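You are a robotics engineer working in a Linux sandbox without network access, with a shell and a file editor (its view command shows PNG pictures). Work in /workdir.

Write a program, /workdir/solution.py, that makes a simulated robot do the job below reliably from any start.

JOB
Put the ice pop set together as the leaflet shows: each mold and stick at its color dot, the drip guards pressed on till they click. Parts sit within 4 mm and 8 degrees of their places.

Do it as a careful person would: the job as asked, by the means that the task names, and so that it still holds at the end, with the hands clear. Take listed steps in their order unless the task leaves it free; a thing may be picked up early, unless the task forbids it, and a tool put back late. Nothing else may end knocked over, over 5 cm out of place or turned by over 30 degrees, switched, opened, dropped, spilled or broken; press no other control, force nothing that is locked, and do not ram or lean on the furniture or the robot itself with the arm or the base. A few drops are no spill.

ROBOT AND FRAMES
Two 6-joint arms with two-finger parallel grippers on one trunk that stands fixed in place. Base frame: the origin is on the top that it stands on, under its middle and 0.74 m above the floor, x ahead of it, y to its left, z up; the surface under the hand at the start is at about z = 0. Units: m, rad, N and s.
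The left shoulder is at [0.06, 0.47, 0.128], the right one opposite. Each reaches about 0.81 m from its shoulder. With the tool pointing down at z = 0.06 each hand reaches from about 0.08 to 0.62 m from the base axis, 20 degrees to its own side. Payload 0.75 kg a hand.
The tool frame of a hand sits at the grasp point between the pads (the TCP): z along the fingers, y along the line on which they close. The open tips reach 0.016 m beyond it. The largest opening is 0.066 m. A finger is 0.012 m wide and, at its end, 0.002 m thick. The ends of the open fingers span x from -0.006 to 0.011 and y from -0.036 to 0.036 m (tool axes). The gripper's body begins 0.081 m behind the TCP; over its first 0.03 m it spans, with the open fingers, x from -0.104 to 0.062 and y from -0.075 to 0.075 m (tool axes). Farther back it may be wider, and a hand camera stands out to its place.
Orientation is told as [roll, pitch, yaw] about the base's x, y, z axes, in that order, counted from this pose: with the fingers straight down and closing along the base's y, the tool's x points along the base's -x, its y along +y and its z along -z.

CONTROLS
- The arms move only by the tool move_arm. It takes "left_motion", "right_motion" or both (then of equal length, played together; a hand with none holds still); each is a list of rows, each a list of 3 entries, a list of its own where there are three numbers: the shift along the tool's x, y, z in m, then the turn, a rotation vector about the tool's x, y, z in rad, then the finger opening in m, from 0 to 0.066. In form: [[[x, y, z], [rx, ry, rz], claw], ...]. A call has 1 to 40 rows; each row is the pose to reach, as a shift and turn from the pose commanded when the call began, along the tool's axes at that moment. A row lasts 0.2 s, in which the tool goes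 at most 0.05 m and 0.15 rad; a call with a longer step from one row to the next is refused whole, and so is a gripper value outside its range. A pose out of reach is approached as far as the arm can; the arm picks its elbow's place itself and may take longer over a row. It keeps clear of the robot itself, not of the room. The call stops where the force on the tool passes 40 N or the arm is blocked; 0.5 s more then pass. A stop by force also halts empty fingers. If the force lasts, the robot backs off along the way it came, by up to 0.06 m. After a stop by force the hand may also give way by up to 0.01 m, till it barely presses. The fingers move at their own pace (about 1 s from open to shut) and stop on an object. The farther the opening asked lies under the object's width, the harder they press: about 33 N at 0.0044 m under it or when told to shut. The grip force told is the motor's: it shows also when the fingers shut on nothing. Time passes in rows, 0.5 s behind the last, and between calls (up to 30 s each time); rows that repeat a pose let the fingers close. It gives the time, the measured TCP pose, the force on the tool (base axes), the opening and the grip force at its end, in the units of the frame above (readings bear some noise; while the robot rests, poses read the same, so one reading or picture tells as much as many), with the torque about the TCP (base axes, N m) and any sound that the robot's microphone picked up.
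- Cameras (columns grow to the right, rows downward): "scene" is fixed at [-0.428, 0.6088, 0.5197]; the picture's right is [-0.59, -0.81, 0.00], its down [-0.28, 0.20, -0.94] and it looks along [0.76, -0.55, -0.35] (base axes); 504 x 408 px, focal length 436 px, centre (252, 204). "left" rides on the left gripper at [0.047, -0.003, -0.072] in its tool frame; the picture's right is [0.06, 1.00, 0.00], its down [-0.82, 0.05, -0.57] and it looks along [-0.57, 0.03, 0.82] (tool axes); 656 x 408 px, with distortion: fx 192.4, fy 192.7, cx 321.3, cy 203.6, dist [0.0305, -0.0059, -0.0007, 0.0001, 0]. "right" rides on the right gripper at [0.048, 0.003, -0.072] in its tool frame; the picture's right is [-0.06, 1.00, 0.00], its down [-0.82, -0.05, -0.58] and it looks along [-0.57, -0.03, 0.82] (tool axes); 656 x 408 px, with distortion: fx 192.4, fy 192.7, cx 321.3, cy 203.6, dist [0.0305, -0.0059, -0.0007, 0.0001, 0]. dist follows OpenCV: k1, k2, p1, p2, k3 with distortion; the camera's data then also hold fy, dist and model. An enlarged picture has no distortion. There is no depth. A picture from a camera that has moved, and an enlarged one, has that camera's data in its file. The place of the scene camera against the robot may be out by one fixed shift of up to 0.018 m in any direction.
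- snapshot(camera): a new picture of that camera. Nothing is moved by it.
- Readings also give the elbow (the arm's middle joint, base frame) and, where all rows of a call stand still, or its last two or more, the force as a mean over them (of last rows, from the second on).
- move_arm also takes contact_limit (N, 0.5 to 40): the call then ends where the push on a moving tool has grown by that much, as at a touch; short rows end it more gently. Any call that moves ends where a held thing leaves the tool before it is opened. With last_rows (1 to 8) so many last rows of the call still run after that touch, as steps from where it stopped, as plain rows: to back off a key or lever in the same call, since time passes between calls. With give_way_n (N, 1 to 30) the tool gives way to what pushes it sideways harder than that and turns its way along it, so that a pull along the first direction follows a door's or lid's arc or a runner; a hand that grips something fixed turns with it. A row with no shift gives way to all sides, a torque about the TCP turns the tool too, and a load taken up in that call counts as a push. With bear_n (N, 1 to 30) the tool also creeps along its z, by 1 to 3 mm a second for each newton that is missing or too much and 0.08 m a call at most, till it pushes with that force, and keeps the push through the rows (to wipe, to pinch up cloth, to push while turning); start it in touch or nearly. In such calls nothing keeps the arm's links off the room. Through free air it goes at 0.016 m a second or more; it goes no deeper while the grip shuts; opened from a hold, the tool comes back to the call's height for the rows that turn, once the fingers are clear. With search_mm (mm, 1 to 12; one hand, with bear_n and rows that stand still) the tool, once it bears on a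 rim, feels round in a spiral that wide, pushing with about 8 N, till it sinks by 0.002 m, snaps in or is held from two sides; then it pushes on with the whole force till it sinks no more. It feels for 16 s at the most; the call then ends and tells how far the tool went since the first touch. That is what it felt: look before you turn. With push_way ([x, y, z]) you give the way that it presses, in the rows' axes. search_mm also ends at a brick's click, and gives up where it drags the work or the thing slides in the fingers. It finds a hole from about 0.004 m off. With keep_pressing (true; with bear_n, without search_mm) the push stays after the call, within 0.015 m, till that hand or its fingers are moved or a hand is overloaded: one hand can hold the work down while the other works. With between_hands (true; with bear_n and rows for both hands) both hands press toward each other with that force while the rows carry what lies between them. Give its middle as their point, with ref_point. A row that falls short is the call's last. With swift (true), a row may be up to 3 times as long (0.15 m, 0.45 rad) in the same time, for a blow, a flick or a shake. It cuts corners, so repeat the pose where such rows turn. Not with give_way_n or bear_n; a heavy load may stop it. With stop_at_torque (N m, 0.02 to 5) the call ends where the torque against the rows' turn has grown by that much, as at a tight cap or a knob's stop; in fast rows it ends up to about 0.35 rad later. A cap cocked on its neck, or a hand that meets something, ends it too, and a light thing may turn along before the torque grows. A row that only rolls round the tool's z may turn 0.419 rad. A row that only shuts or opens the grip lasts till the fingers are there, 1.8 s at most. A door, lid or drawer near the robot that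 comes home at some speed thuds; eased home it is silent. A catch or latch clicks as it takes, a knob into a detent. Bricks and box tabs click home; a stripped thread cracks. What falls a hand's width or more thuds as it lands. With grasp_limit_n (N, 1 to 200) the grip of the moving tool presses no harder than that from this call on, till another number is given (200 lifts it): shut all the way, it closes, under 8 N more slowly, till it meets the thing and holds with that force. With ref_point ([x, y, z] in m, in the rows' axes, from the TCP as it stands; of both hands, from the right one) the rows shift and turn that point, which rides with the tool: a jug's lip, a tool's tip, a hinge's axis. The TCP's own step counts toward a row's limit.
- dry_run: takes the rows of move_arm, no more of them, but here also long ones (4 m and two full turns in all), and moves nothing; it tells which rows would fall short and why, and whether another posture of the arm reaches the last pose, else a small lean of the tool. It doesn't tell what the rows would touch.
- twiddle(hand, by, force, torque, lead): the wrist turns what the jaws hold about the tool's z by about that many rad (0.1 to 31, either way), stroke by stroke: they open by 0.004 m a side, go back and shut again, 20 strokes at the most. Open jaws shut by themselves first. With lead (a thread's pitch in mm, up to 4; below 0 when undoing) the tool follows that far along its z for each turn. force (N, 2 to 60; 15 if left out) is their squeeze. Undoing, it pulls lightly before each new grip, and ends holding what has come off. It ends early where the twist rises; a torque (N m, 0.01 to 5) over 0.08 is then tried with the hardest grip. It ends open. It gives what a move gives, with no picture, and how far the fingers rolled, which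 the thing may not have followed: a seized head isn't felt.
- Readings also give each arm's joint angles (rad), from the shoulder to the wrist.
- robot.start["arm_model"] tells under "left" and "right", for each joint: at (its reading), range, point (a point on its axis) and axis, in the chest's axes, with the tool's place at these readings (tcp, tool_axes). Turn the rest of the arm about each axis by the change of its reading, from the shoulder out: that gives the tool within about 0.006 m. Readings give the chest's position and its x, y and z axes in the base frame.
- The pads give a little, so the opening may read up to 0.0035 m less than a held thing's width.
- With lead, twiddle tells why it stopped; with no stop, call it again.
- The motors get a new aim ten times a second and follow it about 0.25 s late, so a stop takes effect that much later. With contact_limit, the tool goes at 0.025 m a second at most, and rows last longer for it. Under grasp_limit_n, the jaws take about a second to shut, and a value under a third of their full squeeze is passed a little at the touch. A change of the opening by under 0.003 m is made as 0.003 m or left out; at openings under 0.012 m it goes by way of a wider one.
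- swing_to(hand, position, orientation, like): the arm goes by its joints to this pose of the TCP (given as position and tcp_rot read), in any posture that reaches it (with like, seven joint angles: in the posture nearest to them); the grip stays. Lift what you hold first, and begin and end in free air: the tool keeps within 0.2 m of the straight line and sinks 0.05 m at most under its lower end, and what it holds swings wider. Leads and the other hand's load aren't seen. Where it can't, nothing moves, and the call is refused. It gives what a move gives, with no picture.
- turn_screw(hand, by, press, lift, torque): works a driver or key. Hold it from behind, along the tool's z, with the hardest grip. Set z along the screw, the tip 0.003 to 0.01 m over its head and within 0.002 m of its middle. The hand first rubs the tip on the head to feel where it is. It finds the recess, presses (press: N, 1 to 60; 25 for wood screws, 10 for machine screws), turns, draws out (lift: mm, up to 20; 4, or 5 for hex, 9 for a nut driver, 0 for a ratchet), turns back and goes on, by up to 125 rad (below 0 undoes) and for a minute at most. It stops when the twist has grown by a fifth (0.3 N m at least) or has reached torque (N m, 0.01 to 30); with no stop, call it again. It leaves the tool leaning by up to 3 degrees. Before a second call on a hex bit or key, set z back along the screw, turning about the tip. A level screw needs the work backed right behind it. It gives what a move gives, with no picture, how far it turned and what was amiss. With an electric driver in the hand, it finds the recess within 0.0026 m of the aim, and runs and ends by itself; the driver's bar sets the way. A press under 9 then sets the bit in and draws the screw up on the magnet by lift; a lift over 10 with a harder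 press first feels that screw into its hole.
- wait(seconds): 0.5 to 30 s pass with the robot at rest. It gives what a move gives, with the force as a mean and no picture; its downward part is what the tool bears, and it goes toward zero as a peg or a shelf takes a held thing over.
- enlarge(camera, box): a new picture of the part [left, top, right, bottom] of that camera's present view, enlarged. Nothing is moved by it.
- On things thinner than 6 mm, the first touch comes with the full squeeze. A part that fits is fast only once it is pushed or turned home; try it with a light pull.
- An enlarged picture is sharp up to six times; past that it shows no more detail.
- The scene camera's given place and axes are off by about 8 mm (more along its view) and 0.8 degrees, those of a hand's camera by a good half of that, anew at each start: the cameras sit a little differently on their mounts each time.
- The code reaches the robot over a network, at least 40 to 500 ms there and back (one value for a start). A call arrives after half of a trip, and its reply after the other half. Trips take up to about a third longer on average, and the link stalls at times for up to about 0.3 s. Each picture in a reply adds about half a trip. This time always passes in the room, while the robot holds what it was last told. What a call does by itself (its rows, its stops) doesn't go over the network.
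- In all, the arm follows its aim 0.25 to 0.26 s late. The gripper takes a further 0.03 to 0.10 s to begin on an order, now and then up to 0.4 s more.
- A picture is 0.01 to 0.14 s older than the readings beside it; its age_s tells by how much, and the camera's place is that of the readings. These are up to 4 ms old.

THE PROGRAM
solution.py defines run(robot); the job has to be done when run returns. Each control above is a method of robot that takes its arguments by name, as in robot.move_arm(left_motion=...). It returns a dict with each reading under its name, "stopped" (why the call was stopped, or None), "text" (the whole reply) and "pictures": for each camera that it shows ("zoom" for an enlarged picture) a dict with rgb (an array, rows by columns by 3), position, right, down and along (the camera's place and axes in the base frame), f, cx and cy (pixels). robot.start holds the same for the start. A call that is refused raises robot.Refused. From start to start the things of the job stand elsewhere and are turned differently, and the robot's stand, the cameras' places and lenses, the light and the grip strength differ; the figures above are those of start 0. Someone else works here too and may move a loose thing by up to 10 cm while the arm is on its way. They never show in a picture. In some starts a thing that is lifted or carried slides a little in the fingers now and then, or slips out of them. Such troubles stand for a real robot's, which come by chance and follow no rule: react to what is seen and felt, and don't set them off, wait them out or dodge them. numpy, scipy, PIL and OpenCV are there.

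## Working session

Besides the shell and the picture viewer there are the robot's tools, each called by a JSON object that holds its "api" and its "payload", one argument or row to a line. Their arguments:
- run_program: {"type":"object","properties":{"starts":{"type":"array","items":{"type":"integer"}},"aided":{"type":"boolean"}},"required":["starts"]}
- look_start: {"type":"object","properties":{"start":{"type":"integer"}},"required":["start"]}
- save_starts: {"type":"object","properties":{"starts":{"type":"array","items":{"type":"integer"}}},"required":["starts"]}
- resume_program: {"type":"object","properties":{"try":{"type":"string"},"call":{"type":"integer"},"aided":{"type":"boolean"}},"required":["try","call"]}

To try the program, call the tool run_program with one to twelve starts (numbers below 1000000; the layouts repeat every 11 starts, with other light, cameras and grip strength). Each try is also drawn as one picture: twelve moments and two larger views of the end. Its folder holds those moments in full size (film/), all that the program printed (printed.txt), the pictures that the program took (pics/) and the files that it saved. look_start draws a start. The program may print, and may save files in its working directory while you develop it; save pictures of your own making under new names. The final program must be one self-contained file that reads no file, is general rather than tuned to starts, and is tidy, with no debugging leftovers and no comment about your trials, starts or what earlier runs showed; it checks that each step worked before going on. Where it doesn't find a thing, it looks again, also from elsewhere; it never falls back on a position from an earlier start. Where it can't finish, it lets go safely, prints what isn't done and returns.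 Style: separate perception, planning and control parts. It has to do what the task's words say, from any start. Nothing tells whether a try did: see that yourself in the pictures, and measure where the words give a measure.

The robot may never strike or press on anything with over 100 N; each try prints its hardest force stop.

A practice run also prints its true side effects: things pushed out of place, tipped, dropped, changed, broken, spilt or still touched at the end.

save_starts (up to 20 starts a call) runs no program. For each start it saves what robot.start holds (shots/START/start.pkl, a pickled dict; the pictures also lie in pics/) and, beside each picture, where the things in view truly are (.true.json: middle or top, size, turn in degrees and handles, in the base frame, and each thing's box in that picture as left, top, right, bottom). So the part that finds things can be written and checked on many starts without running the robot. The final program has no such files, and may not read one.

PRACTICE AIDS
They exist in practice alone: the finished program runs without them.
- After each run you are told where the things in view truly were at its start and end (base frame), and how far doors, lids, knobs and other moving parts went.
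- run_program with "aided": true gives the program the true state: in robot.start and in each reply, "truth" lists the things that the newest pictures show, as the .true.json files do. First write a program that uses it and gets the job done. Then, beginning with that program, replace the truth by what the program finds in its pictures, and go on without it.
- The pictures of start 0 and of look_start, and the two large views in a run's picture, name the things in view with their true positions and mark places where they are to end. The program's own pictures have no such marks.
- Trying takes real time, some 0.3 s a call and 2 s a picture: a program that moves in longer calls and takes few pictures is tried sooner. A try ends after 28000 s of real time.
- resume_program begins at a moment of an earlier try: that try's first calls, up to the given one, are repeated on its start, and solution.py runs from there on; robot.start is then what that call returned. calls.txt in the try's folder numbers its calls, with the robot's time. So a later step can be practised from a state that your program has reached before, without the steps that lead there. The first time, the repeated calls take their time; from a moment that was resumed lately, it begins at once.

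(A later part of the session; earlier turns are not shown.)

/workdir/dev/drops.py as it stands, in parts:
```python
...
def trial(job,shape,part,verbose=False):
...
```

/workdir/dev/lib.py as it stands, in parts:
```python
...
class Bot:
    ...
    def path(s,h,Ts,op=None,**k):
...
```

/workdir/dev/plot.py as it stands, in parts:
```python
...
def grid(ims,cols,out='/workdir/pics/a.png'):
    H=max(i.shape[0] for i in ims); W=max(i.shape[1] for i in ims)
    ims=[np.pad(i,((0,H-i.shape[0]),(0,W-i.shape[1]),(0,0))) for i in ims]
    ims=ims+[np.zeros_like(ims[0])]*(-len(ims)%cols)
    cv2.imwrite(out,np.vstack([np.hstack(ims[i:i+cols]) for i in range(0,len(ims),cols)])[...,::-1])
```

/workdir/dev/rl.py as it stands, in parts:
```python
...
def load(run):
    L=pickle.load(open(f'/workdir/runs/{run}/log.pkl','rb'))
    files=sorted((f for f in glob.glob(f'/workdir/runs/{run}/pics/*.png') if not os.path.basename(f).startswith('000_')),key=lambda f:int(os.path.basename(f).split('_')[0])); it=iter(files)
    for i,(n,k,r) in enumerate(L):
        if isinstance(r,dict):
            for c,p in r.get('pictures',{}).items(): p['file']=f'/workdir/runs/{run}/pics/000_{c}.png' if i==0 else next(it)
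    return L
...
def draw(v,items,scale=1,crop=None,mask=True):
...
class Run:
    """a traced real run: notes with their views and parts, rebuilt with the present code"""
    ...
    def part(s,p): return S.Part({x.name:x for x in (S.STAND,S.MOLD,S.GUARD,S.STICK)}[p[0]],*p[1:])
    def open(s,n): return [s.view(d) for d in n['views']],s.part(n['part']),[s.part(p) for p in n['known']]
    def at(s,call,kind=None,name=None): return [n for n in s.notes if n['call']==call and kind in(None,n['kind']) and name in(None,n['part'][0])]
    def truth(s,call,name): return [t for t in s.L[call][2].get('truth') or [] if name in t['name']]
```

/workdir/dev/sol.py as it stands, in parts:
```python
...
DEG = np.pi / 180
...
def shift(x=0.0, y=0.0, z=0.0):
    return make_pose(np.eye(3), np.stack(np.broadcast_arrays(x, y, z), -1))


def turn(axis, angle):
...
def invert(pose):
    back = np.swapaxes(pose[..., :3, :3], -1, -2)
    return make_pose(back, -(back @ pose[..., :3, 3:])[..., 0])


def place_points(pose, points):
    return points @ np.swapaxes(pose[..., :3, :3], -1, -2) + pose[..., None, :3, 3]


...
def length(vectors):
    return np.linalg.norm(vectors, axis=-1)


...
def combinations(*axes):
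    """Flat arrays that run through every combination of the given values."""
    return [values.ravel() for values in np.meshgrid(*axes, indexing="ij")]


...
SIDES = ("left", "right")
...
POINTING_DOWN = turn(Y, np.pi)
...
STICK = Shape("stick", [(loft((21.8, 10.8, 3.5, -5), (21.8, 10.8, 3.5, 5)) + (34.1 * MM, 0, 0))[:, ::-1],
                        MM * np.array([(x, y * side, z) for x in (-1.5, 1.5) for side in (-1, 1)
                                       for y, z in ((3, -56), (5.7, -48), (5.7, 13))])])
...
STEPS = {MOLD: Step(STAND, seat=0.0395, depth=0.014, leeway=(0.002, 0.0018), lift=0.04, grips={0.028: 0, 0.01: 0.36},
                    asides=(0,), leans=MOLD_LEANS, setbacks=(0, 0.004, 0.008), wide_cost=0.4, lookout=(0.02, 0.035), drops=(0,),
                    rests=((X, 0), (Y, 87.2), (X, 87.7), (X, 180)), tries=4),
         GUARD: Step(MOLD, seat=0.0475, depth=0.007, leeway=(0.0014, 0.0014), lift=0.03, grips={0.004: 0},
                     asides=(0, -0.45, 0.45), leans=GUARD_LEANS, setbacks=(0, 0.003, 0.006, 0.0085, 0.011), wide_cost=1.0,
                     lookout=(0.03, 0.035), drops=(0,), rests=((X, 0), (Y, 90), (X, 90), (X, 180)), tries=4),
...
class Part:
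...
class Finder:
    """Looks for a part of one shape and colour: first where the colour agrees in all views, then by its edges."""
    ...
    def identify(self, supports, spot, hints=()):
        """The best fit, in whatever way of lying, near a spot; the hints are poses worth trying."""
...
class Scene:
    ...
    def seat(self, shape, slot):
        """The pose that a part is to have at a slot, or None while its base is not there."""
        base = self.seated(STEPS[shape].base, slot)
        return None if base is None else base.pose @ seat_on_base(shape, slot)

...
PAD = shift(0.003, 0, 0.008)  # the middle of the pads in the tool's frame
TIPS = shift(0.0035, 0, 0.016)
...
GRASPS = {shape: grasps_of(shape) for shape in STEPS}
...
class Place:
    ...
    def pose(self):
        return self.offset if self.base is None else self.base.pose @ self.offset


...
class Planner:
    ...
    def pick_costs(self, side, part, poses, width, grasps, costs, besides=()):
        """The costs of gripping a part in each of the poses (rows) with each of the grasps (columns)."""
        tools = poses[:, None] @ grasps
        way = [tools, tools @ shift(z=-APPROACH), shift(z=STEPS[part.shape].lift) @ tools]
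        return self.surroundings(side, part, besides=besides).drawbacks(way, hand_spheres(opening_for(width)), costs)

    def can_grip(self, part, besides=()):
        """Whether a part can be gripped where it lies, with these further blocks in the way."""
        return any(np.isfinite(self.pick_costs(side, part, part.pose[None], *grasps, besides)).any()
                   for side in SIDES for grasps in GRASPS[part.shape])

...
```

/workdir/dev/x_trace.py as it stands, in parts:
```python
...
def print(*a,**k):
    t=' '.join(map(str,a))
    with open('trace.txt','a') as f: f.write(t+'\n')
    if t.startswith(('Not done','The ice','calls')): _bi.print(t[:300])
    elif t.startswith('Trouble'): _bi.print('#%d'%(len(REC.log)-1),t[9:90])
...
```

```bash
cd /workdir/dev; cat rl.py | cut -c1-260; cat trace_hooks.py | cut -c1-260; cat out/state029.txt
```

```text
import pickle, numpy as np, cv2, os, glob, sol as S
np.set_printoptions(precision=3,suppress=True,linewidth=170)
def load(run):
    L=pickle.load(open(f'/workdir/runs/{run}/log.pkl','rb'))
    files=sorted((f for f in glob.glob(f'/workdir/runs/{run}/pics/*.png') if not os.path.basename(f).startswith('000_')),key=lambda f:int(os.path.basename(f).split('_')[0])); it=iter(files)
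    for i,(n,k,r) in enumerate(L):
        if isinstance(r,dict):
            for c,p in r.get('pictures',{}).items(): p['file']=f'/workdir/runs/{run}/pics/000_{c}.png' if i==0 else next(it)
    return L
def picture(run,L,i,cam=None):
    ps=L[i][2]['pictures']; cam=cam or list(ps)[0]; p=dict(ps[cam])
    p['rgb']=np.ascontiguousarray(cv2.imread(p['file'])[...,::-1]); return p
def pinhole(p):
    if 'dist' not in p: return p
    K=np.array([[p['f'],0,p['cx']-.5],[0,p['fy'],p['cy']-.5],[0,0,1]]); f=p['f']*1.25
    K2=np.array([[f,0,327.5],[0,f,f*1.02-.5],[0,0,1]])
    m=cv2.initUndistortRectifyMap(K,np.array(p['dist']),None,K2,(656,408),cv2.CV_32FC1)
    q={k:v for k,v in p.items() if k not in('dist','fy')}; q.update(rgb=cv2.remap(p['rgb'],*m,cv2.INTER_CUBIC,borderMode=cv2.BORDER_REPLICATE),f=f,cx=328,cy=f*1.02); return q
from scipy.spatial.transform import Rotation
def readpose(r,h): return S.make_pose(Rotation.from_euler('xyz',r[h+'_tcp_rot']).as_matrix(),r[h+'_position'])@S.POINTING_DOWN
def joints_of(r,h):
    a=S.Arm.__new__(S.Arm); a.side=h; a.link=type('L',(),dict(readings=r)); return a.joints()
def dataset(run,byread=True):
    L=load(run); st=L[0][2]; cal={h:S.Calibration(h,S.invert(readpose(st,h))@S.camera_pose(st['pictures'][h]),S.Palette()) for h in S.SIDES}; V=[]; last=st; truth={}
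    for i,(n,k,r) in enumerate(L):
        if not isinstance(r,dict): continue
        if 'left_position' in r: last=r
        for t in r.get('truth') or []: truth[t['name'],tuple(t['centre'])]=t
        if n in('snapshot','enlarge') and k['camera']!='scene':
            h=k['camera']; p=pinhole(picture(run,L,i)); v=S.View(p,cal[h],joints_of(last,h) if byread else S.solve_joints(h,S.camera_pose(p)@S.invert(cal[h].mount)),last[h+'_opening']); v.zoom=n=='enlarge'; v.index=i; v.side=h; V.append(v)
    return cal,V,list(truth.values())
def draw(v,items,scale=1,crop=None,mask=True):
    im=v.rgb.copy()
    if mask:
        c,_=cv2.findContours(v.free,cv2.RETR_LIST,cv2.CHAIN_APPROX_NONE); cv2.drawContours(im,c,-1,(0,255,255),1)
    im=cv2.resize(im,None,fx=scale,fy=scale,interpolation=cv2.INTER_CUBIC); allu=[]
    for sh,T in items:
        tc=S.invert(v.camera)@T; i,o=sh.edges_seen(S.invert(tc)[:3,3]); u=(v.pixels(S.place_points(tc,sh.points[i]))+.5)*scale-.5; allu.append(u)
        for a in u:
            if np.abs(a).max()<1e4: cv2.circle(im,tuple(np.round(a*16).astype(int)),14,(255,0,255),-1,cv2.LINE_AA,4)
    if crop:
        u=np.vstack(allu); c=((u.min(0)+u.max(0))/2).astype(int); w,h=crop; x=int(np.clip(c[0]-w//2,0,max(0,im.shape[1]-w))); y=int(np.clip(c[1]-h//2,0,max(0,im.shape[0]-h))); im=im[y:y+h,x:x+w]
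    return np.ascontiguousarray(im)
def text(im,t): cv2.putText(im,t,(4,14),0,.45,(0,0,0),3); cv2.putText(im,t,(4,14),0,.45,(255,255,0),1); return im
def calibrated_dataset(run):
    cal,V,truth=dataset(run,False); e=pickle.load(open(f'/workdir/runs/{run}/notes.pkl','rb'))[-1]
    for h in cal: cal[h].adopt(e[h])
    for v in V: v.update()
    return cal,V,truth
LC=np.array([(0,0,0),(40,40,40),(255,0,255),(90,160,130),(170,130,60),(255,255,255),(255,0,0),(255,140,0),(0,255,0),(0,80,255)],np.uint8)
def survey_dataset(run):
    cal,V,truth=dataset(run,False); e,T=pickle.load(open(f'/workdir/dev/cal_{run}.pkl','rb'))
    for h in cal: cal[h].adopt(e[h])
    for v in V: v.update()
    st=[t for t in truth if t['name']=='ice pop stand'][0]
    return cal,V,truth,T,T@S.invert(S.shift(*st['centre'])@S.turn(2,st['yaw']*S.DEG))
def mapimage(scene,scale=3):
    g=scene.ground; im=np.zeros(g.bare.shape+(3,),np.uint8); im[g.inward>0]=(120,120,120); im[g.bare>0]=(90,170,130); im[g.tall<0]=(255,80,80); im[(g.tall<0)&(g.inward<0)]=(90,0,0)
    im[S.cells_under(g.boards,0)]=(190,150,80); im[S.cells_under([b for b in S.FIXED_BLOCKS if b.pose[2,3]<.1],0)]=0
    for p in scene.parts: im[S.cells_under(p.blocks(),0)]=LC[p.colour]
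    return cv2.resize(np.ascontiguousarray(im[::-1,::-1][20:230,30:330]),None,fx=scale,fy=scale,interpolation=cv2.INTER_NEAREST)
def both(v,*a):
    import copy
    w=copy.copy(v); w.rgb=LC[v.labels]; return [draw(v,*a),draw(w,*a)]
class Run:
    """a traced real run: notes with their views and parts, rebuilt with the present code"""
    def __init__(s,run):
        s.run=run=os.path.basename(sorted(glob.glob(f'/workdir/runs/{run}*'))[0]); s.L=load(run); s.notes=pickle.load(open(f'/workdir/runs/{run}/notes.pkl','rb')); st=s.L[0][2]
        s.mount={h:S.invert(readpose(st,h))@S.camera_pose(st['pictures'][h]) for h in S.SIDES}
    def view(s,d):
        pal=S.Palette(); pal.table,pal.white=d['table'],d['white']
        v=S.View(picture(s.run,s.L,d['call']),S.Calibration(d['side'],s.mount[d['side']],pal,d['errors']),d['joints'],d['opening']); v.call=d['call']; return v
    def part(s,p): return S.Part({x.name:x for x in (S.STAND,S.MOLD,S.GUARD,S.STICK)}[p[0]],*p[1:])
    def open(s,n): return [s.view(d) for d in n['views']],s.part(n['part']),[s.part(p) for p in n['known']]
    def at(s,call,kind=None,name=None): return [n for n in s.notes if n['call']==call and kind in(None,n['kind']) and name in(None,n['part'][0])]
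    def truth(s,call,name): return [t for t in s.L[call][2].get('truth') or [] if name in t['name']]
def install(S,clock):
    import numpy as np, time
    G=S if isinstance(S,dict) else vars(S)
    def wrap(owner,name,text):
        old=owner[name] if isinstance(owner,dict) else getattr(owner,name)
        def new(*a,**k):
            t=time.time(); r=old(*a,**k); m=text(r,*a,**k)
            if m: print('%4.0f'%clock()+(' #%d'%(len(G['REC'].log)-1) if 'REC' in G else ''),m,'(%.1fs)'%(time.time()-t) if time.time()-t>1.5 and name not in('calibrate','map_table','lower','press') else '',flush=True)
            return r
        if isinstance(owner,dict): owner[name]=new
        else: setattr(owner,name,new)
    mm=lambda v:' '.join('%.0f'%(1000*x) for x in v); mm1=lambda v:' '.join('%.1f'%(1000*x) for x in v)
    tilt=lambda p:np.degrees(np.arccos(np.clip(p[2,2],-1,1)))
    fq=lambda f:'q%.2f f%.2f a%.2f%s n%.0f'%(f.quality,f.filled,f.agreement,' c%.2f'%f.covered if f.covered else '',f.support)
    d=G['describe']
    wrap(G['Scout'],'map_table',lambda r,s:'mapped %d views'%len(s.views))
    wrap(G['Finder'],'identify',lambda r,s,sup,spot,*a:'identify %s at %s: %s tilt %.0f %s views %d'%(d(s.shape,s.colour),mm(spot),mm(r.pose[:3,3]),tilt(r.pose),fq(r),len(s.views)))
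    wrap(G,'sight_stand',lambda r,*a,**k:'  stand '+fq(r))
    wrap(G,'calibrate',lambda r,c,s:len(s)%7==0 and '  misfits '+' '.join('%.1f'%x.misfit for x in s))
    wrap(G['Planner'],'next_transfer',lambda r,s,shape:r and 'plan %s slot %d %s w%.0f grasp-tilt %.0f cost %.1f %s'%(d(shape,r.part.colour),r.slot,r.side,r.width*1000,180-tilt(r.grasp),r.cost,'via '+mm(r.rest.pose[:3,3]) if r.rest else ''))
    def change(a,b): t=G['to_twist'](G['invert'](a)@b); return mm1(t[:3])+' deg '+' '.join('%.1f'%x for x in np.degrees(t[3:]))
    wrap(G,'fit_in_hand',lambda r,v,p,*a:'  in hand %s d %s'%(fq(r),change(p.pose,r.pose)))
    wrap(G,'refit',lambda r,p,*a,**k:'  refit %s %s d %s'%(d(p.shape,p.colour),fq(r),change(p.pose,r.pose)))
    wrap(G['Arm'],'press',lambda r,s,m:'  press %s %s force %s'%(s.side,r,s.read('wrist_force')))
    wrap(G['Arm'],'grip',lambda r,s,o:None)
    def pack(p): return (p.shape.name,p.colour,p.pose.copy(),p.slot)
    def vpack(v): c=v.calibration; return dict(call=v.call,side=c.side,joints=v.joints,opening=v.opening,errors=c.errors.copy(),table=c.palette.table,white=c.palette.white)
    def note(kind,r,views,part,known,**k):
        if 'REC' in G: G['REC'].notes.append(dict(kind=kind,pose=r.pose,q=r.quality,views=[vpack(v) for v in views],part=part,known=[pack(p) for p in known],call=len(G['REC'].log)-1,**k))
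    wrap(G['Arm'],'look',lambda r,*a,**k:setattr(r,'call',len(G['REC'].log)-1 if 'REC' in G else 0))
    wrap(G,'fit_in_hand',lambda r,v,p,pads,known,*a,**k:note('hand',r,[v],pack(p),known,pads=pads))
    wrap(G,'refit',lambda r,p,v,known,*a,**k:note('refit',r,[v],pack(p),known))
    wrap(G['Finder'],'identify',lambda r,s,sup,spot,*a:note('identify',r,s.views,(s.shape.name,s.colour,G['shift'](*spot),None),s.known,sup=sup[G['length'](sup[:,:2]-spot[:2])<.08]))
```

```bash
cd /workdir/dev; export OMP_NUM_THREADS=1 OPENBLAS_NUM_THREADS=1; cat > t100.py <<'E'
import rl,sys,sol as S,numpy as np,cv2
from sol import *
from plot import grid
R=rl.Run(sys.argv[1]); n=R.at(int(sys.argv[2]),'identify')[-1]; V,part,known=R.open(n)
F=Finder(part.shape,part.colour,V,known); fits=[]; old=F.fit
def fit(*a,**k): f=old(*a,**k); fits.append(f); return f
F.fit=fit; spot=part.pose[:3,3]; best=F.identify(n['sup'],spot)
near=length(n['sup'][:,:2]-spot[:2])<0.02+0.2*length(part.shape.half); print('heights',np.unique(n['sup'][near,2].round(3)))
for f in sorted(fits,key=lambda f:-f.score-.1*np.log(f.support+1))[:12]: print(np.round(f.pose[:3,3]*1e3),'tilt %.0f'%np.degrees(np.arccos(f.pose[2,2])),'score %.2f q %.2f fill %.2f agr %.2f cov %.2f n %.0f low %.1f'%(f.score,f.quality,f.filled,f.agreement,f.covered,f.support,1e3*place_points(f.pose,part.shape.corners)[:,2].min()),f is best)
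print(R.truth(int(sys.argv[2]),part.shape.name))
up=max((f for f in fits if f.pose[2,2]*best.pose[2,2]<0),key=lambda f:f.score)
grid([rl.draw(v,[(part.shape,f.pose)],3,(400,400),False) for f in (best,up) for v in V],len(V)*2,'/workdir/pics/a.png')
E
python t100.py 029_start11 315 | cut -c1-400; sed -n 1,149p ../src/d_perception.py | grep -n -A22 "^class Fit"
```

```text
heights [0.    0.008 0.017 0.027]
[ 258. -299.   27.] tilt 179 score 1.63 q 0.73 fill 0.94 agr 0.82 cov 0.98 n 207 low 17.1 True
[ 258. -299.   27.] tilt 179 score 1.63 q 0.73 fill 0.94 agr 0.82 cov 0.98 n 206 low 17.1 False
[ 258. -299.   27.] tilt 179 score 1.63 q 0.73 fill 0.94 agr 0.82 cov 0.98 n 206 low 17.1 False
[ 258. -299.   27.] tilt 179 score 1.63 q 0.73 fill 0.94 agr 0.82 cov 0.98 n 205 low 17.2 False
[ 258. -299.   27.] tilt 179 score 1.63 q 0.72 fill 0.94 agr 0.82 cov 0.98 n 205 low 17.0 False
[ 258. -299.   27.] tilt 179 score 1.63 q 0.72 fill 0.94 agr 0.82 cov 0.98 n 204 low 17.1 False
[ 258. -299.   27.] tilt 179 score 1.62 q 0.72 fill 0.93 agr 0.82 cov 0.98 n 205 low 17.0 False
[ 258. -299.   27.] tilt 179 score 1.62 q 0.72 fill 0.93 agr 0.82 cov 0.98 n 204 low 17.1 False
[ 258. -298.   27.] tilt 172 score 1.62 q 0.73 fill 0.94 agr 0.82 cov 0.97 n 179 low 15.2 False
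[ 258. -299.   27.] tilt 178 score 1.60 q 0.70 fill 0.95 agr 0.83 cov 0.98 n 189 low 16.6 False
[ 258. -299.   27.] tilt 178 score 1.60 q 0.70 fill 0.95 agr 0.83 cov 0.98 n 171 low 16.8 False
[ 258. -301.   26.] tilt 156 score 1.57 q 0.67 fill 0.94 agr 0.82 cov 0.97 n 182 low 10.0 False
[{'name': 'drip guard', 'centre': [0.262, -0.239, 0.017], 'size': [0.036, 0.058, 0.018], 'yaw': -179.0, 'tilt': 0, 'foot_top_z': [0.008, 0.026]}, {'name': 'drip guard', 'centre': [0.26, -0.295, 0.017], 'size': [0.036, 0.058, 0.018], 'yaw': -96.0, 'tilt': 0, 'foot_top_z': [0.008, 0.026]}, {'name': 'drip guard', 'centre': [0.285, -0.392, 0.017], 'size': [0.036, 0.058, 0.018], 'yaw': -124.0, 'tilt': 
114:class Fit:
115-    pose: np.ndarray
116-    quality: float = 0.0  # the share of the expected edges that were found; middling where few are expected
117-    support: float = 0.0  # their number
118-    information: np.ndarray = None  # how firmly they fix the pose
119-    filled: float = 0.0  # how well the part's colour fills it
120-    agreement: float = 0.0  # that, less how far the colour runs on round it
121-    covered: float = 0.0  # how much of the patch of that colour it covers
122-
123-    @property
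124-    def score(self):
125-        return self.quality + 0.5 * (self.agreement + self.covered)
126-
127-
128-@dataclass
129-class Edges:
130-    """Expected edges: how they move (pixels) with the pose and with the view, and the strength at offsets across each."""
131-    motion: np.ndarray
132-    offsets: np.ndarray
133-    strength: np.ndarray
134-    fitting: np.ndarray  # how well the colour inside suits the part
135-    weights: np.ndarray
136-    scale: np.ndarray
```

View /workdir/pics/a.png

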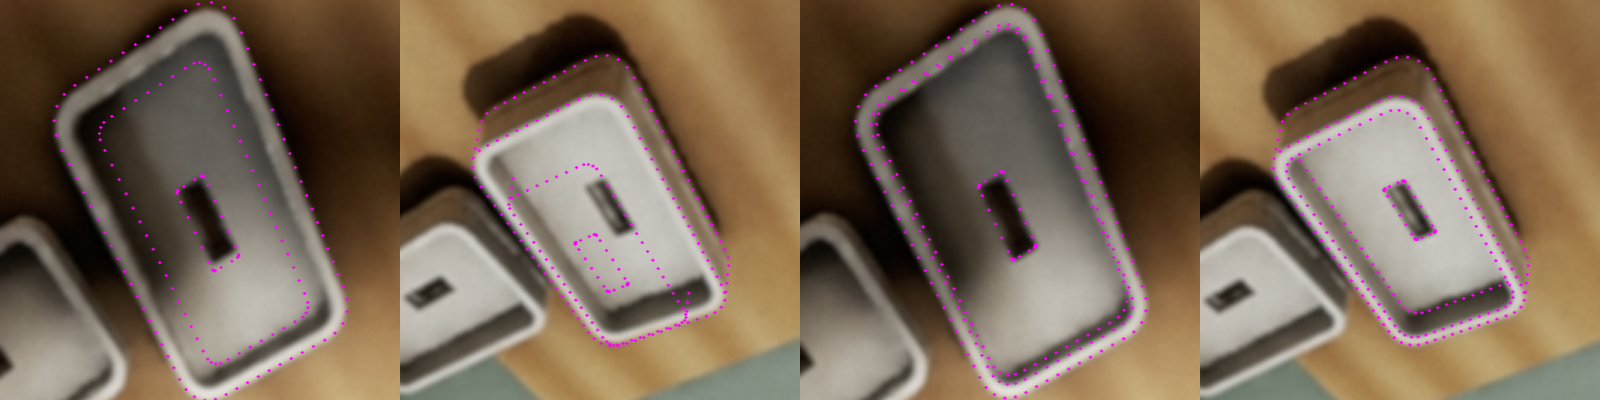

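```bash
cd /workdir/dev; export OMP_NUM_THREADS=1 OPENBLAS_NUM_THREADS=1; cat >> t100.py <<'E'
f=up; print('other',np.round(f.pose[:3,3]*1e3),'tilt %.0f'%np.degrees(np.arccos(f.pose[2,2])),'score %.2f q %.2f fill %.2f agr %.2f cov %.2f n %.0f low %.1f'%(f.score,f.quality,f.filled,f.agreement,f.covered,f.support,1e3*place_points(f.pose,part.shape.corners)[:,2].min()))
E
python t100.py 029_start11 315 | tail -1; ls t8*.py t9*.py; head -c 1500 t91.py; cat out/state029.txt
```

```text
other [ 258. -298.   18.] tilt 1 score 1.53 q 0.63 fill 0.94 agr 0.82 cov 0.98 n 265 low 8.6
t8.py
t80.py
t81.py
t82.py
t83.py
t84.py
t85.py
t86.py
t87.py
t88.py
t89.py
t9.py
t90.py
t91.py
t92.py
t93.py
t94.py
t95.py
t96.py
t97.py
t98.py
t99.py
"""insertion statistics of recorded runs"""
import sys,glob,os,rl,sol as S,numpy as np,pickle
from sol import *
np.set_printoptions(suppress=True,linewidth=200)
rows=[]
for d in sorted(glob.glob('/workdir/runs/02[235]_start*')):
    R=rl.Run(os.path.basename(d)); L=R.L
    hs=[n for n in R.notes if n['kind']=='hand']
    for n in hs:
        c=n['call']; rf=[x for x in R.at(c,'refit')]
        if not rf or c+2>=len(L): continue
        base=rf[-1]; shape=R.part(n['part']).shape
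        if STEPS[shape].base.name!=base['part'][0]: continue
        v=n['views'][0]; side=v['side']; cal=S.Calibration(side,R.mount[side],S.Palette(),v['errors'])
        grasp=invert(n['pose'])@cal.tool(v['joints'])
        bs=STEPS[shape].base
        def rel(j):
            F=invert(base['pose'])@cal.tool(j)@invert(grasp)@shift(z=-shape.half[2]); r=F[:3,3].copy()
            if bs is STAND: r[:2]-=min([(x,SLOT_Y) for x in SLOT_X],key=lambda s:abs(s[0]-r[0]))
            r[2]-=bs.half[2] if shape is not STICK else 0.001
            return r*1e3
        r0=rel(v['joints'])
        if not(r0[2]<9 and length(r0[:2])<4): continue
        if L[c+1][0]!='move_arm' or not isinstance(L[c+1][2],dict): continue
        r1=rel(rl.joints_of(L[c+1][2],side))
        if r1[2]>r0[2]-0.5: continue
        ok=r1[2]<-2.2 if shape is not GUARD else r1[2]<-2
        tr=L[c][2].get('truth') or []
        def err(x): 
            p=x['pose']; ts=[t for t in tr if x['part'][0] in t['name']]
            if not ts: return n
```

```bash
cd /workdir/dev; export OMP_NUM_THREADS=1 OPENBLAS_NUM_THREADS=1; grep -n -E "plan|Trouble" ../runs/029_start4/trace.txt | head -12 | cut -c1-120; python t90.py 029_start4 105 124 2>&1 | cut -c1-200;  grep -n -E "plan|Trouble" ../runs/029_start5/trace.txt | head -8 | cut -c1-120; python t90.py 029_start5 100 121 2>&1 | cut -c1-200
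```

```text
46: 251 #94 plan red mold slot 0 left w50 grasp-tilt 42 cost 2.3  (3.5s)
52:Trouble: the part does not go in.
57:Trouble: the part does not go in.
62:Trouble: the part does not go in.
69:Trouble: the part does not go in.
74: 388 #170 plan orange mold slot 1 right w50 grasp-tilt 30 cost 2.4  
83: 437 #193 plan green mold slot 2 left w28 grasp-tilt 0 cost 0.1  
92: 482 #217 plan blue mold slot 3 left w28 grasp-tilt 0 cost 0.1  
101: 523 #240 plan red mold slot 0 right w28 grasp-tilt 0 cost 0.1  
110: 570 #263 plan drip guard slot 0 right w36 grasp-tilt 0 cost 0.5  (10.5s)
124: 628 #292 plan drip guard slot 2 right w36 grasp-tilt 0 cost 0.9  (3.8s)
138: 693 #324 plan drip guard slot 1 right w36 grasp-tilt 0 cost 0.6  (1.9s)
#105 LOOK q0.91 est c [ 296.  -164.6  110.1] tilt 1.0 | truth [ 291. -164.  111.] tilt 0 yaw -72 | est-true part [ 5.  -0.6 -0.9] base [4.3 0.4 0.2] grasp y.x 0.03 lean 43
#106 move rows 9 foot [0.3 0.1 8.4] ang [-0.2 -0.5 -0.3] F [  6. -15.  -2.] open 47.8
#107 move rows 5 foot [-0.6  0.1  9.3] ang [ 0.4 -0.1  0.2] F [  6. -13.  -3.] open 47.8
#108 move rows 5 foot [-0.7 -0.9  6.8] ang [-0.1 -0.3 -0.4] F [-1.  3.  2.] open 47.8
#109 move rows 5 foot [-0.1 -1.1  3.4] ang [-0.  -0.2 -0.1] F [  6. -15.  -1.] open 47.8
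#110 move rows 5 foot [-0.5 -1.6  2.9] ang [-0.1 -0.1 -0.1] F [-4. 12. -1.] open 47.8
#111 move rows 5 foot [-0.2 -1.2  2.4] ang [-0.  -0.2 -0. ] F [-0.  1.  0.] open 47.8
#112 LOOK q0.93 est c [ 292.5 -152.3   65.1] tilt 0.3 | truth [ 288. -152.   65.] tilt 1 yaw -74 | est-true part [ 4.5 -0.3  0.1] base [ 4.9 -0.7 -0.6] grasp y.x 0.04 lean 43
#113 move rows 6 foot [-0.8 -0.5 -1.1] ang [-0.   0.1  0.1] F [ 2. -4.  5.] open 47.8
#114 move rows 8 foot [-1.6 -0.6 13.2] ang [0.1 0.1 0.3] F [-1.  2. -7.] open 47.8
#115 move rows 1 foot [-1.9 -0.5 14.1] ang [0.1 0.2 0.3] F [-1.  0. -6.] open 47.8
#116 move rows 8 foot [-15.2   1.9  50.7] ang [-0.   0.1 -0.1] F [-6. 13. -5.] open 47.8
#117 LOOK q0.91 est c [ 294.2 -168.4  112.7] tilt 0.1 | truth [ 289. -168.  113.] tilt 1 yaw -74 | est-true part [ 5.2 -0.4 -0.3] base [ 5.4 -0.   0.1] grasp y.x 0.03 lean 43
#118 move rows 9 foot [ 0.7  0.1 12.1] ang [-0.  -0.4  0.2] F [  6. -19.   0.] open 47.8
#119 move rows 5 foot [-0.8  0.8  8.3] ang [ 0.  -0.1 -0.1] F [-1.  0.  4.] open 47.8
#120 move rows 5 foot [0.1 0.2 6.6] ang [ 0.  -0.1  0.2] F [  7. -18.  -0.] open 47.8
#121 move rows 5 foot [-0.4  0.1  5.1] ang [ 0.1  0.2 -0. ] F [ 0. -1.  4.] open 47.8
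#122 LOOK q0.94 est c [ 292.3 -152.9   67.7] tilt 0.3 | truth [ 287. -152.   68.] tilt 1 yaw -74 | est-true part [ 5.3 -0.9 -0.3] base [ 5.  -1.9 -0.5] grasp y.x 0.03 lean 43
#123 move rows 7 foot [ 0.4 -0.8 -0.6] ang [-0.   0.7 -0.2] F [1. 0. 5.] open 47.8
#124 move rows 8 foot [ 0.3 -0.1 12.7] ang [-0.2  0.5 -0.2] F [ 0.  2. -7.] open 47.8
71: 268 #91 plan red mold slot 0 left w28 grasp-tilt 42 cost 1.5  (3.1s)
77:Trouble: the part does not go in.
82:Trouble: the part does not go in.
89:Trouble: the part does not go in.
97: 388 #154 plan orange mold slot 1 right w28 grasp-tilt 30 cost 1.1  
106: 433 #176 plan blue mold slot 3 left w28 grasp-tilt 30 cost 0.8  
115: 479 #200 plan green mold slot 2 right w50 grasp-tilt 65 cost 4.7 via 180 40 44 
121: 526 #223 plan green mold slot 2 right w28 grasp-tilt 0 cost 0.1  
#102 LOOK q0.85 est c [ 307.5 -156.7  107.5] tilt 1.0 | truth [ 307. -155.  109.] tilt 1 yaw -2 | est-true part [ 0.5 -1.7 -1.5] base [ 0.3  0.2 -0.3] grasp y.x 1.00 lean 42
#103 move rows 9 foot [-1.6  1.1 18.2] ang [-0.3 -0.2  0.3] F [ 11. -19.  -0.] open 25.5
#104 move rows 5 foot [0.9 0.2 7.1] ang [0.  0.4 0.1] F [ 3. -4.  4.] open 25.5
#105 move rows 5 foot [0.5 0.3 6.9] ang [-0.  -0.  -0.1] F [ 10. -18.  -2.] open 25.5
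#106 move rows 5 foot [-0.4 -1.1  4.2] ang [ 0.1 -0.  -0.1] F [ 3. -5.  3.] open 25.5
#107 move rows 5 foot [ 1.6 -1.   2.3] ang [ 0.   0.4 -0. ] F [ 2. -2.  3.] open 25.5
#108 move rows 5 foot [1.4 0.6 3.2] ang [-0.2  0.3 -0. ] F [-9. 15. -1.] open 25.5
#109 LOOK q0.85 est c [ 306.9 -144.4   65.5] tilt 0.6 | truth [ 306. -143.   67.] tilt 1 yaw -2 | est-true part [ 0.9 -1.4 -1.5] base [ 0.6 -0.  -1. ] grasp y.x 1.00 lean 43
#110 move rows 6 foot [-0.2  2.8  0.3] ang [-0.3 -0.2  0.4] F [-2.  6.  3.] open 25.5
#111 move rows 8 foot [-1.7  2.8 17.7] ang [-0.3 -0.3  0.9] F [-1.  1. -6.] open 25.5
#112 move rows 1 foot [-1.7  2.8 18.6] ang [-0.3 -0.4  0.9] F [ 1. -0. -6.] open 25.5
#113 move rows 7 foot [ 3.4 14.1 45.2] ang [ 0.7  0.3 -0. ] F [ 0. -1. -2.] open 25.5
#114 LOOK q0.88 est c [ 304.2 -158.8  106.7] tilt 1.0 | truth [ 304. -158.  108.] tilt 1 yaw -4 | est-true part [ 0.2 -0.8 -1.3] base [ 0.3  0.6 -0.4] grasp y.x 1.00 lean 42
#115 move rows 9 foot [-0.1  1.1 17.1] ang [-0.1  0.  -0.1] F [ 11. -18.   0.] open 25.5
#116 move rows 5 foot [-0.3  0.9 13.9] ang [-0.2 -0.  -0. ] F [ 10. -17.  -0.] open 25.5
#117 move rows 5 foot [-0.2 -1.2  5. ] ang [-0.  -0.1  0.2] F [-2.  2.  1.] open 25.5
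#118 move rows 5 foot [ 0.1 -0.2  4.6] ang [-0.1 -0.   0.2] F [-10.  15.  -1.] open 25.5
#119 LOOK q0.85 est c [ 307.9 -143.4   66.7] tilt 0.1 | truth [ 308. -142.   68.] tilt 0 yaw -4 | est-true part [-0.1 -1.4 -1.3] base [ 0.2 -0.  -1. ] grasp y.x 1.00 lean 42
#120 move rows 7 foot [-0.8  3.4  0.9] ang [-0.5 -0.3  0.1] F [-2.  4.  3.] open 25.5
#121 move rows 7 foot [-2.4  3.1 17.8] ang [-0.6 -0.4  0.1] F [-1.  2. -7.] open 25.5
```

```bash
cd /workdir/dev; sleep 420; cat out/state029.txt; ls out/state_029*
```

```text
ls: cannot access 'out/state_029*': No such file or directory
```

```bash
cd /workdir/dev; ps aux | grep state.py | head; cat replay.py | cut -c1-250; sleep 120; cat out/state029.txt; ls out/state_029*
```

```text
agent    16732  0.0  0.0   4324  2596 ?        S    15:16   0:00 grep state.py
"""replays a real run with the code it ran (or with the present one while the calls agree); stores each fit with its view.
usage: replay.py RUN [last call]  -> runs/RUN/fits.pkl (list of dict(call,kind,shape,colour,prior,pose,q,side,joints,opening,errors,known))"""
import sys, pickle, numpy as np, types, rl
class End(BaseException): pass
class Refused(Exception): pass
class Replay:
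    Refused=Refused
    def __init__(s,run,last=10**9): s.run=run; s.L=rl.load(run); s.i=0; s.last=last; s.start=s.full(0)
    def full(s,i):
        r=dict(s.L[i][2]); r['pictures']={c:rl.picture(s.run,s.L,i,c) for c in r.get('pictures',{})}; return r
    def __getattr__(s,name):
        def call(**k):
            s.i+=1
            if s.i>=len(s.L) or s.i>s.last: raise End()
            n,kk,r=s.L[s.i]
            if n!=name or list(k)!=list(kk): print('DIVERGES at',s.i,n,name); raise End()
            if isinstance(r,str): raise Refused(r)
            return s.full(s.i)
        return call
def module(run):
    text=open(f'/workdir/runs/{run}/solution.py').read().split('\ndef install(')[0]; M=types.ModuleType('ran'); sys.modules['ran']=M; exec(compile(text,'ran','exec'),vars(M)); return M
if __name__=='__main__':
    import trace_hooks, io, contextlib
    run=sys.argv[1]; M=module(run); R=Replay(run)
    class Rec:
        notes=[]
        @property
        def log(s): return range(R.i+1)
    M.REC=Rec(); trace_hooks.install(M,lambda:0)
    try:
        with contextlib.redirect_stdout(io.StringIO()) as out: M.run(R)
    except End: pass
    print(R.i,len(R.L),out.getvalue()[-300:]); pickle.dump(Rec.notes,open(f'/workdir/runs/{run}/notes.pkl','wb'))ls: cannot access 'out/state_029*': No such file or directory
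```

```bash
cd /workdir/dev; export OMP_NUM_THREADS=1 OPENBLAS_NUM_THREADS=1; time python state.py 029_start0 379; ls out/state_029*
```

```text
real	1m32.149s
user	1m31.258s
sys	0m1.006s
ls: cannot access 'out/state_029*': No such file or directory
```

```bash
cd /workdir/dev; export OMP_NUM_THREADS=1 OPENBLAS_NUM_THREADS=1; cat firstplan.txt; cat > realdrops.py <<'E'
"""the real stick drops of run 029 in planner-only states"""
import rl,pickle,os,drops,state,sol as S,numpy as np,copy
from sol import *
CASES=((0,378),(1,468),(2,419),(4,458),(7,427),(8,411),(10,470))
def poses():
    if not os.path.exists('out/realdrops.pkl'):
        D={}
        for s,c in CASES:
            R=rl.Run('029_start%d'%s if s!=1 else '029_start1'); n=R.at(c,'identify')[-1]; D[s]=(n['pose'],n['part'][1],[p for p in n['known'] if p[0]=='stand'][0][2])
        pickle.dump(D,open('out/realdrops.pkl','wb'))
    return pickle.load(open('out/realdrops.pkl','rb'))
def case(s):
    pose,colour,stand=poses()[s]; job=state.load(drops.RUNS[s][0],int(drops.RUNS[s][1])); job.scout.views=job.scout.map_views=[]; sc=job.scene
    slot=list(sc.dots).index(colour)
    for sh in STEPS:
        for k in range(4):
            c=[p for p in sc.parts if p.shape is sh and p.colour==sc.colour(sh,k) and not p.fixed]
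            if not c: c=[Part(sh,sc.colour(sh,k),np.eye(4))]; sc.parts+=c
            if sh is STICK and k==slot: part=c[0]; continue
            c[0].pose=sc.seat(sh,k); c[0].slot=k
    d=sc.stand.pose[:3,3]-stand[:3,3]; part.pose=shift(*d)@pose; job.planner.random=np.random.default_rng(0)
    return job,part,d
if __name__=='__main__':
    for s,_ in CASES:
        job,part,d=case(s); print(s,np.round(d*1e3),np.round(part.pose[:3,3]*1e3),'can grip',job.planner.can_grip(part),drops.trial(job,STICK,part),flush=True)
E
python realdrops.py
```

```text
027_start34 90
027_start35 142
027_start36 99
027_start37 90
027_start38 92
027_start39 102
027_start40 94
027_start41 100
027_start42 105
027_start43 86
027_start44 94
0 [-19.  -0.   0.] [ 204. -201.    5.] can grip True (True, ['-x 13 (10s)', 'seat 7 (1s)'])
1 [-3.  2.  0.] [ 423. -432.    5.] can grip False (False, ['none'])
2 [10. 46.  0.] [ 419. -292.   13.] can grip False (False, ['none'])
4 [-59. -69.   0.] [ 362. -436.    7.] can grip True (True, ['-x 17 (10s)', 'seat 6 (1s)'])
7 [ 16. -16.   0.] [ 281. -214.    6.] can grip True (True, ['seat 11 (9s)'])
8 [ -6. -53.   0.] [ 331. -527.    8.] can grip True (True, ['-x 16 (8s)', 'seat 6 (1s)'])
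10 [17. 41.  0.] [304. -90.   6.] can grip True (True, ['-x 8 (11s)', 'seat 6 (2s)'])
```

```bash
cd /workdir/dev; export OMP_NUM_THREADS=1 OPENBLAS_NUM_THREADS=1; sed -i 's/drops.RUNS\[s\]/drops.RUNS[(s-1)%11]/g' realdrops.py; python realdrops.py
```

```text
0 [ 0. -1.  0.] [ 223. -202.    5.] can grip False (False, ['none'])
1 [1. 0. 0.] [ 428. -434.    5.] can grip False (False, ['none'])
2 [ 0. -0.  0.] [ 409. -338.   13.] can grip False (False, ['none'])
4 [-0.  1.  0.] [ 420. -366.    7.] can grip False (False, ['none'])
7 [0. 1. 0.] [ 264. -197.    6.] can grip True (True, ['-x 17 (11s)', 'seat 6 (2s)'])
8 [-1.  0.  0.] [ 336. -474.    8.] can grip False (False, ['none'])
10 [-4.  1.  0.] [ 283. -130.    6.] can grip False (False, ['none'])
```

```bash
cd /workdir/dev; export OMP_NUM_THREADS=1 OPENBLAS_NUM_THREADS=1; cat > t101.py <<'E'
import realdrops,drops,sys,numpy as np,sol as S
from sol import *
def sets():
    out={}
    z,lean,flip,sb=combinations([0.004,-0.012,-0.028,-0.042],[-130,-110,-90,-70,-50,50,70,90,110,130],(0,np.pi),(0.0035,0.005,0.007))
    out['blade']=(0.0114,turn(Z,flip)@shift(0,0,z)@turn(Y,-lean*DEG)@POINTING_DOWN@invert(PAD)@shift(z=-sb))
    z,lean,flip,sb,side=combinations([0.024,0.038,0.048],[-130,-110,-90,-70,-50,50,70,90,110,130],(0,np.pi),(0.005,0.007,0.009),(-12,12))
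    out['side12']=(0.0216,turn(Z,flip)@shift(0,0,z)@turn(Z,side*DEG)@turn(Y,-lean*DEG)@POINTING_DOWN@invert(PAD)@shift(z=-sb))
    lean,flip,sb,up=combinations([-40,-25,-12,0,12,25,40],(0,np.pi),(0.0,),(-1,1))
    out['end']=(0.0436,shift(0,0,0.0341)@turn(Y,up*np.pi/2)@turn(Z,np.pi/2+flip)@shift(z=0.0018+0.0065*np.abs(np.sin(lean*DEG)))@turn(Y,lean*DEG)@POINTING_DOWN@invert(TIPS))
    z,lean,flip,sb,yaw=combinations([0.034],[-130,-110,-90,-70,-50,50,70,90,110,130],(0,np.pi),(0.005,0.007,0.009),(-25,25))
    out['yaw25']=(0.03,turn(Z,flip)@shift(0,0,z)@turn(X,yaw*DEG)@turn(Y,-lean*DEG)@POINTING_DOWN@invert(PAD)@shift(z=-sb))
    return out
def report(job,part):
    r={}
    for k,(w,G) in sets().items(): r[k]=round(min(job.planner.pick_costs(side,part,part.pose[None],w,G,0.0).min() for side in SIDES),1)
    r['now']=round(min(job.planner.pick_costs(side,part,part.pose[None],w,G,0.0).min() for side in SIDES for w,G,c in GRASPS[STICK]),1)
    return {k:float(v) for k,v in r.items()}
if __name__=='__main__':
    for s,_ in realdrops.CASES:
        job,part,d=realdrops.case(s); print(s,report(job,part),flush=True)
    for i in range(11):
        for k in range(6):
            job,r=drops.case(i,STICK,k)
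            if r and not job.planner.can_grip(r[0]): print(i,k,drops.lie(r[0]),np.round(r[0].pose[:3,3]*1e3),report(job,r[0]),flush=True)
E
python t101.py
```

```text
0 {'blade': 0.8, 'side12': inf, 'end': 0.5, 'yaw25': inf, 'now': inf}
1 {'blade': inf, 'side12': 5.8, 'end': inf, 'yaw25': 6.6, 'now': inf}
2 {'blade': inf, 'side12': inf, 'end': 5.7, 'yaw25': inf, 'now': inf}
4 {'blade': 4.8, 'side12': inf, 'end': inf, 'yaw25': 3.5, 'now': inf}
7 {'blade': 3.9, 'side12': inf, 'end': 1.0, 'yaw25': inf, 'now': 6.7}
8 {'blade': 1.2, 'side12': 6.2, 'end': 6.1, 'yaw25': inf, 'now': inf}
10 {'blade': inf, 'side12': inf, 'end': 3.2, 'yaw25': inf, 'now': inf}
2 2 -x [252. -94.   5.] {'blade': inf, 'side12': 1.3, 'end': 0.3, 'yaw25': 1.6, 'now': inf}
3 0 -x [ 210. -152.    5.] {'blade': 1.3, 'side12': inf, 'end': inf, 'yaw25': 1.6, 'now': inf}
3 1 -x [ 366. -171.    5.] {'blade': 0.7, 'side12': 4.6, 'end': inf, 'yaw25': 1.3, 'now': inf}
3 4 -x [ 313. -344.   13.] {'blade': 4.6, 'side12': 5.6, 'end': 0.3, 'yaw25': inf, 'now': inf}
4 5 -x [ 398. -349.   13.] {'blade': inf, 'side12': inf, 'end': 5.5, 'yaw25': inf, 'now': inf}
5 2 -x [ 183. -144.    5.] {'blade': 5.0, 'side12': 3.2, 'end': 0.4, 'yaw25': 3.5, 'now': inf}
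5 5 -x [ 146. -168.    5.] {'blade': inf, 'side12': 3.2, 'end': 0.4, 'yaw25': inf, 'now': inf}
6 3 -x [ 399. -289.   13.] {'blade': inf, 'side12': inf, 'end': 1.2, 'yaw25': inf, 'now': inf}
6 4 -x [ 243. -188.    5.] {'blade': 0.7, 'side12': inf, 'end': 0.5, 'yaw25': inf, 'now': inf}
7 0 -x [ 332. -339.   13.] {'blade': 0.7, 'side12': inf, 'end': 3.5, 'yaw25': inf, 'now': inf}
8 0 -x [ 228. -186.    5.] {'blade': inf, 'side12': inf, 'end': inf, 'yaw25': inf, 'now': inf}
8 2 -x [ 402. -191.    5.] {'blade': inf, 'side12': inf, 'end': 4.7, 'yaw25': 7.7, 'now': inf}
8 3 -x [ 211. -192.    5.] {'blade': inf, 'side12': inf, 'end': 1.2, 'yaw25': inf, 'now': inf}
```

```bash
cd /workdir/dev; export OMP_NUM_THREADS=1 OPENBLAS_NUM_THREADS=1; python - <<'E'
import realdrops,drops,rl,glob,os,pickle,collections,numpy as np,sol as S
for s,(p,c,st) in realdrops.poses().items(): print(s,np.round(p[2,:3],2))
C=collections.Counter()
for d in glob.glob('/workdir/runs/02[79]_start*'):
    for n in pickle.load(open(d+'/notes.pkl','rb')):
        if n['kind']=='identify' and n['q']>.6: z=n['pose'][2,:3]; k=np.argmax(np.abs(z)); C[n['part'][0],'+-'[int(z[k]<0)]+'xyz'[k]]+=1
print(sorted(C.items()))
E
cat ../src/a_geometry.py | sed -n 1,126p
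```

```text
0 [-1.   -0.06 -0.01]
1 [-1.    0.02  0.01]
2 [-1.    0.01  0.  ]
4 [-1.    0.04 -0.06]
7 [-1.   -0.04  0.01]
8 [-1.   -0.   -0.07]
10 [-1.   -0.08 -0.  ]
[(('drip guard', '+z'), 113), (('drip guard', '-z'), 2), (('mold', '+y'), 13), (('mold', '+z'), 61), (('mold', '-x'), 39), (('stand', '+z'), 67), (('stick', '+y'), 2), (('stick', '+z'), 108), (('stick', '-x'), 33)]
"""Puts the ice pop set together: molds into the stand, drip guards pressed on, sticks through the guards.

The file runs from the general to the particular: geometry, models, perception, planning, control, and the job.
Poses are 4 x 4 matrices in the base frame; most functions take stacks of them as well.
"""
import itertools
from copy import copy
from dataclasses import dataclass, field, replace

import cv2
import numpy as np
from scipy import ndimage
from scipy.spatial import ConvexHull
from scipy.spatial.transform import Rotation

# ---------------------------------------------------------------------------------------------------------------------
# Geometry
# ---------------------------------------------------------------------------------------------------------------------

X, Y, Z = 0, 1, 2
MM = 0.001
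DEG = np.pi / 180


def make_pose(rotation, position):
    rotation, position = np.asarray(rotation, float), np.asarray(position, float)
    pose = np.zeros(np.broadcast_shapes(rotation.shape[:-2], position.shape[:-1]) + (4, 4))
    pose[..., :3, :3], pose[..., :3, 3], pose[..., 3, 3] = rotation, position, 1
    return pose


def shift(x=0.0, y=0.0, z=0.0):
    return make_pose(np.eye(3), np.stack(np.broadcast_arrays(x, y, z), -1))


def turn(axis, angle):
    i, j = (axis + 1) % 3, (axis + 2) % 3
    pose = np.zeros(np.shape(angle) + (4, 4))
    pose[..., axis, axis] = pose[..., 3, 3] = 1
    pose[..., i, i] = pose[..., j, j] = np.cos(angle)
    pose[..., j, i], pose[..., i, j] = np.sin(angle), -np.sin(angle)
    return pose


def invert(pose):
    back = np.swapaxes(pose[..., :3, :3], -1, -2)
    return make_pose(back, -(back @ pose[..., :3, 3:])[..., 0])


def place_points(pose, points):
    return points @ np.swapaxes(pose[..., :3, :3], -1, -2) + pose[..., None, :3, 3]


def from_twist(twist):
    """The pose of a shift (first three numbers) and a rotation vector (last three)."""
    twist = np.asarray(twist, float)
    rotation = Rotation.from_rotvec(twist[..., 3:].reshape(-1, 3)).as_matrix()
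    return make_pose(rotation.reshape(twist.shape[:-1] + (3, 3)), twist[..., :3])


def to_twist(pose):
    vector = Rotation.from_matrix(pose[..., :3, :3].reshape(-1, 3, 3)).as_rotvec()
    return np.concatenate([pose[..., :3, 3], vector.reshape(pose.shape[:-2] + (3,))], -1)


def blend(start, end, shares):
    """Poses on the straight way from one pose to another."""
    twist = to_twist(invert(start) @ end)
    return start[..., None, :, :] @ from_twist(np.asarray(shares)[:, None] * twist[..., None, :])


def length(vectors):
    return np.linalg.norm(vectors, axis=-1)


def unit(vectors):
    return vectors / (length(vectors)[..., None] + 1e-12)


def apart(first, second):
    """Distance and angle between two poses."""
    twist = to_twist(invert(first) @ second)
    return length(twist[..., :3]), length(twist[..., 3:])


def heading_of(pose):
    return np.arctan2(pose[..., Y, X], pose[..., X, X])


def levelled(pose, height):
    return shift(pose[X, 3], pose[Y, 3], height) @ turn(Z, heading_of(pose))


def combinations(*axes):
    """Flat arrays that run through every combination of the given values."""
    return [values.ravel() for values in np.meshgrid(*axes, indexing="ij")]


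def rounded_outline(half_x, half_y, radius, z, facets=4):
    """Corners of a rounded rectangle, counterclockwise."""
    corners = []
    for quarter, (sx, sy) in enumerate([(1, 1), (-1, 1), (-1, -1), (1, -1)]):
        for angle in (quarter + np.linspace(0, 1, facets + 1)) * np.pi / 2:
            corners.append([sx * (half_x - radius) + radius * np.cos(angle),
                            sy * (half_y - radius) + radius * np.sin(angle), z])
    return np.array(corners)


@dataclass
class Block:
    """An obstacle: a box whose edges along its z are rounded."""
    pose: np.ndarray
    half: tuple
    radius: float = 0.0

    def distance(self, points):
        beyond = np.abs((points - self.pose[:3, 3]) @ self.pose[:3, :3]) - self.half
        x, y, z = beyond[:, X] + self.radius, beyond[:, Y] + self.radius, beyond[:, Z]
        side = np.hypot(np.maximum(x, 0), np.maximum(y, 0)) + np.minimum(np.maximum(x, y), 0) - self.radius
        return np.hypot(np.maximum(side, 0), np.maximum(z, 0)) + np.minimum(np.maximum(side, z), 0)

    @staticmethod
    def rod(start, end, radius):
        start, end = np.asarray(start, float), np.asarray(end, float)
        rotation = Rotation.align_vectors([end - start], [[0, 0, 1]])[0].as_matrix()
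        return Block(make_pose(rotation, (start + end) / 2), (radius, radius, length(end - start) / 2), radius)
```

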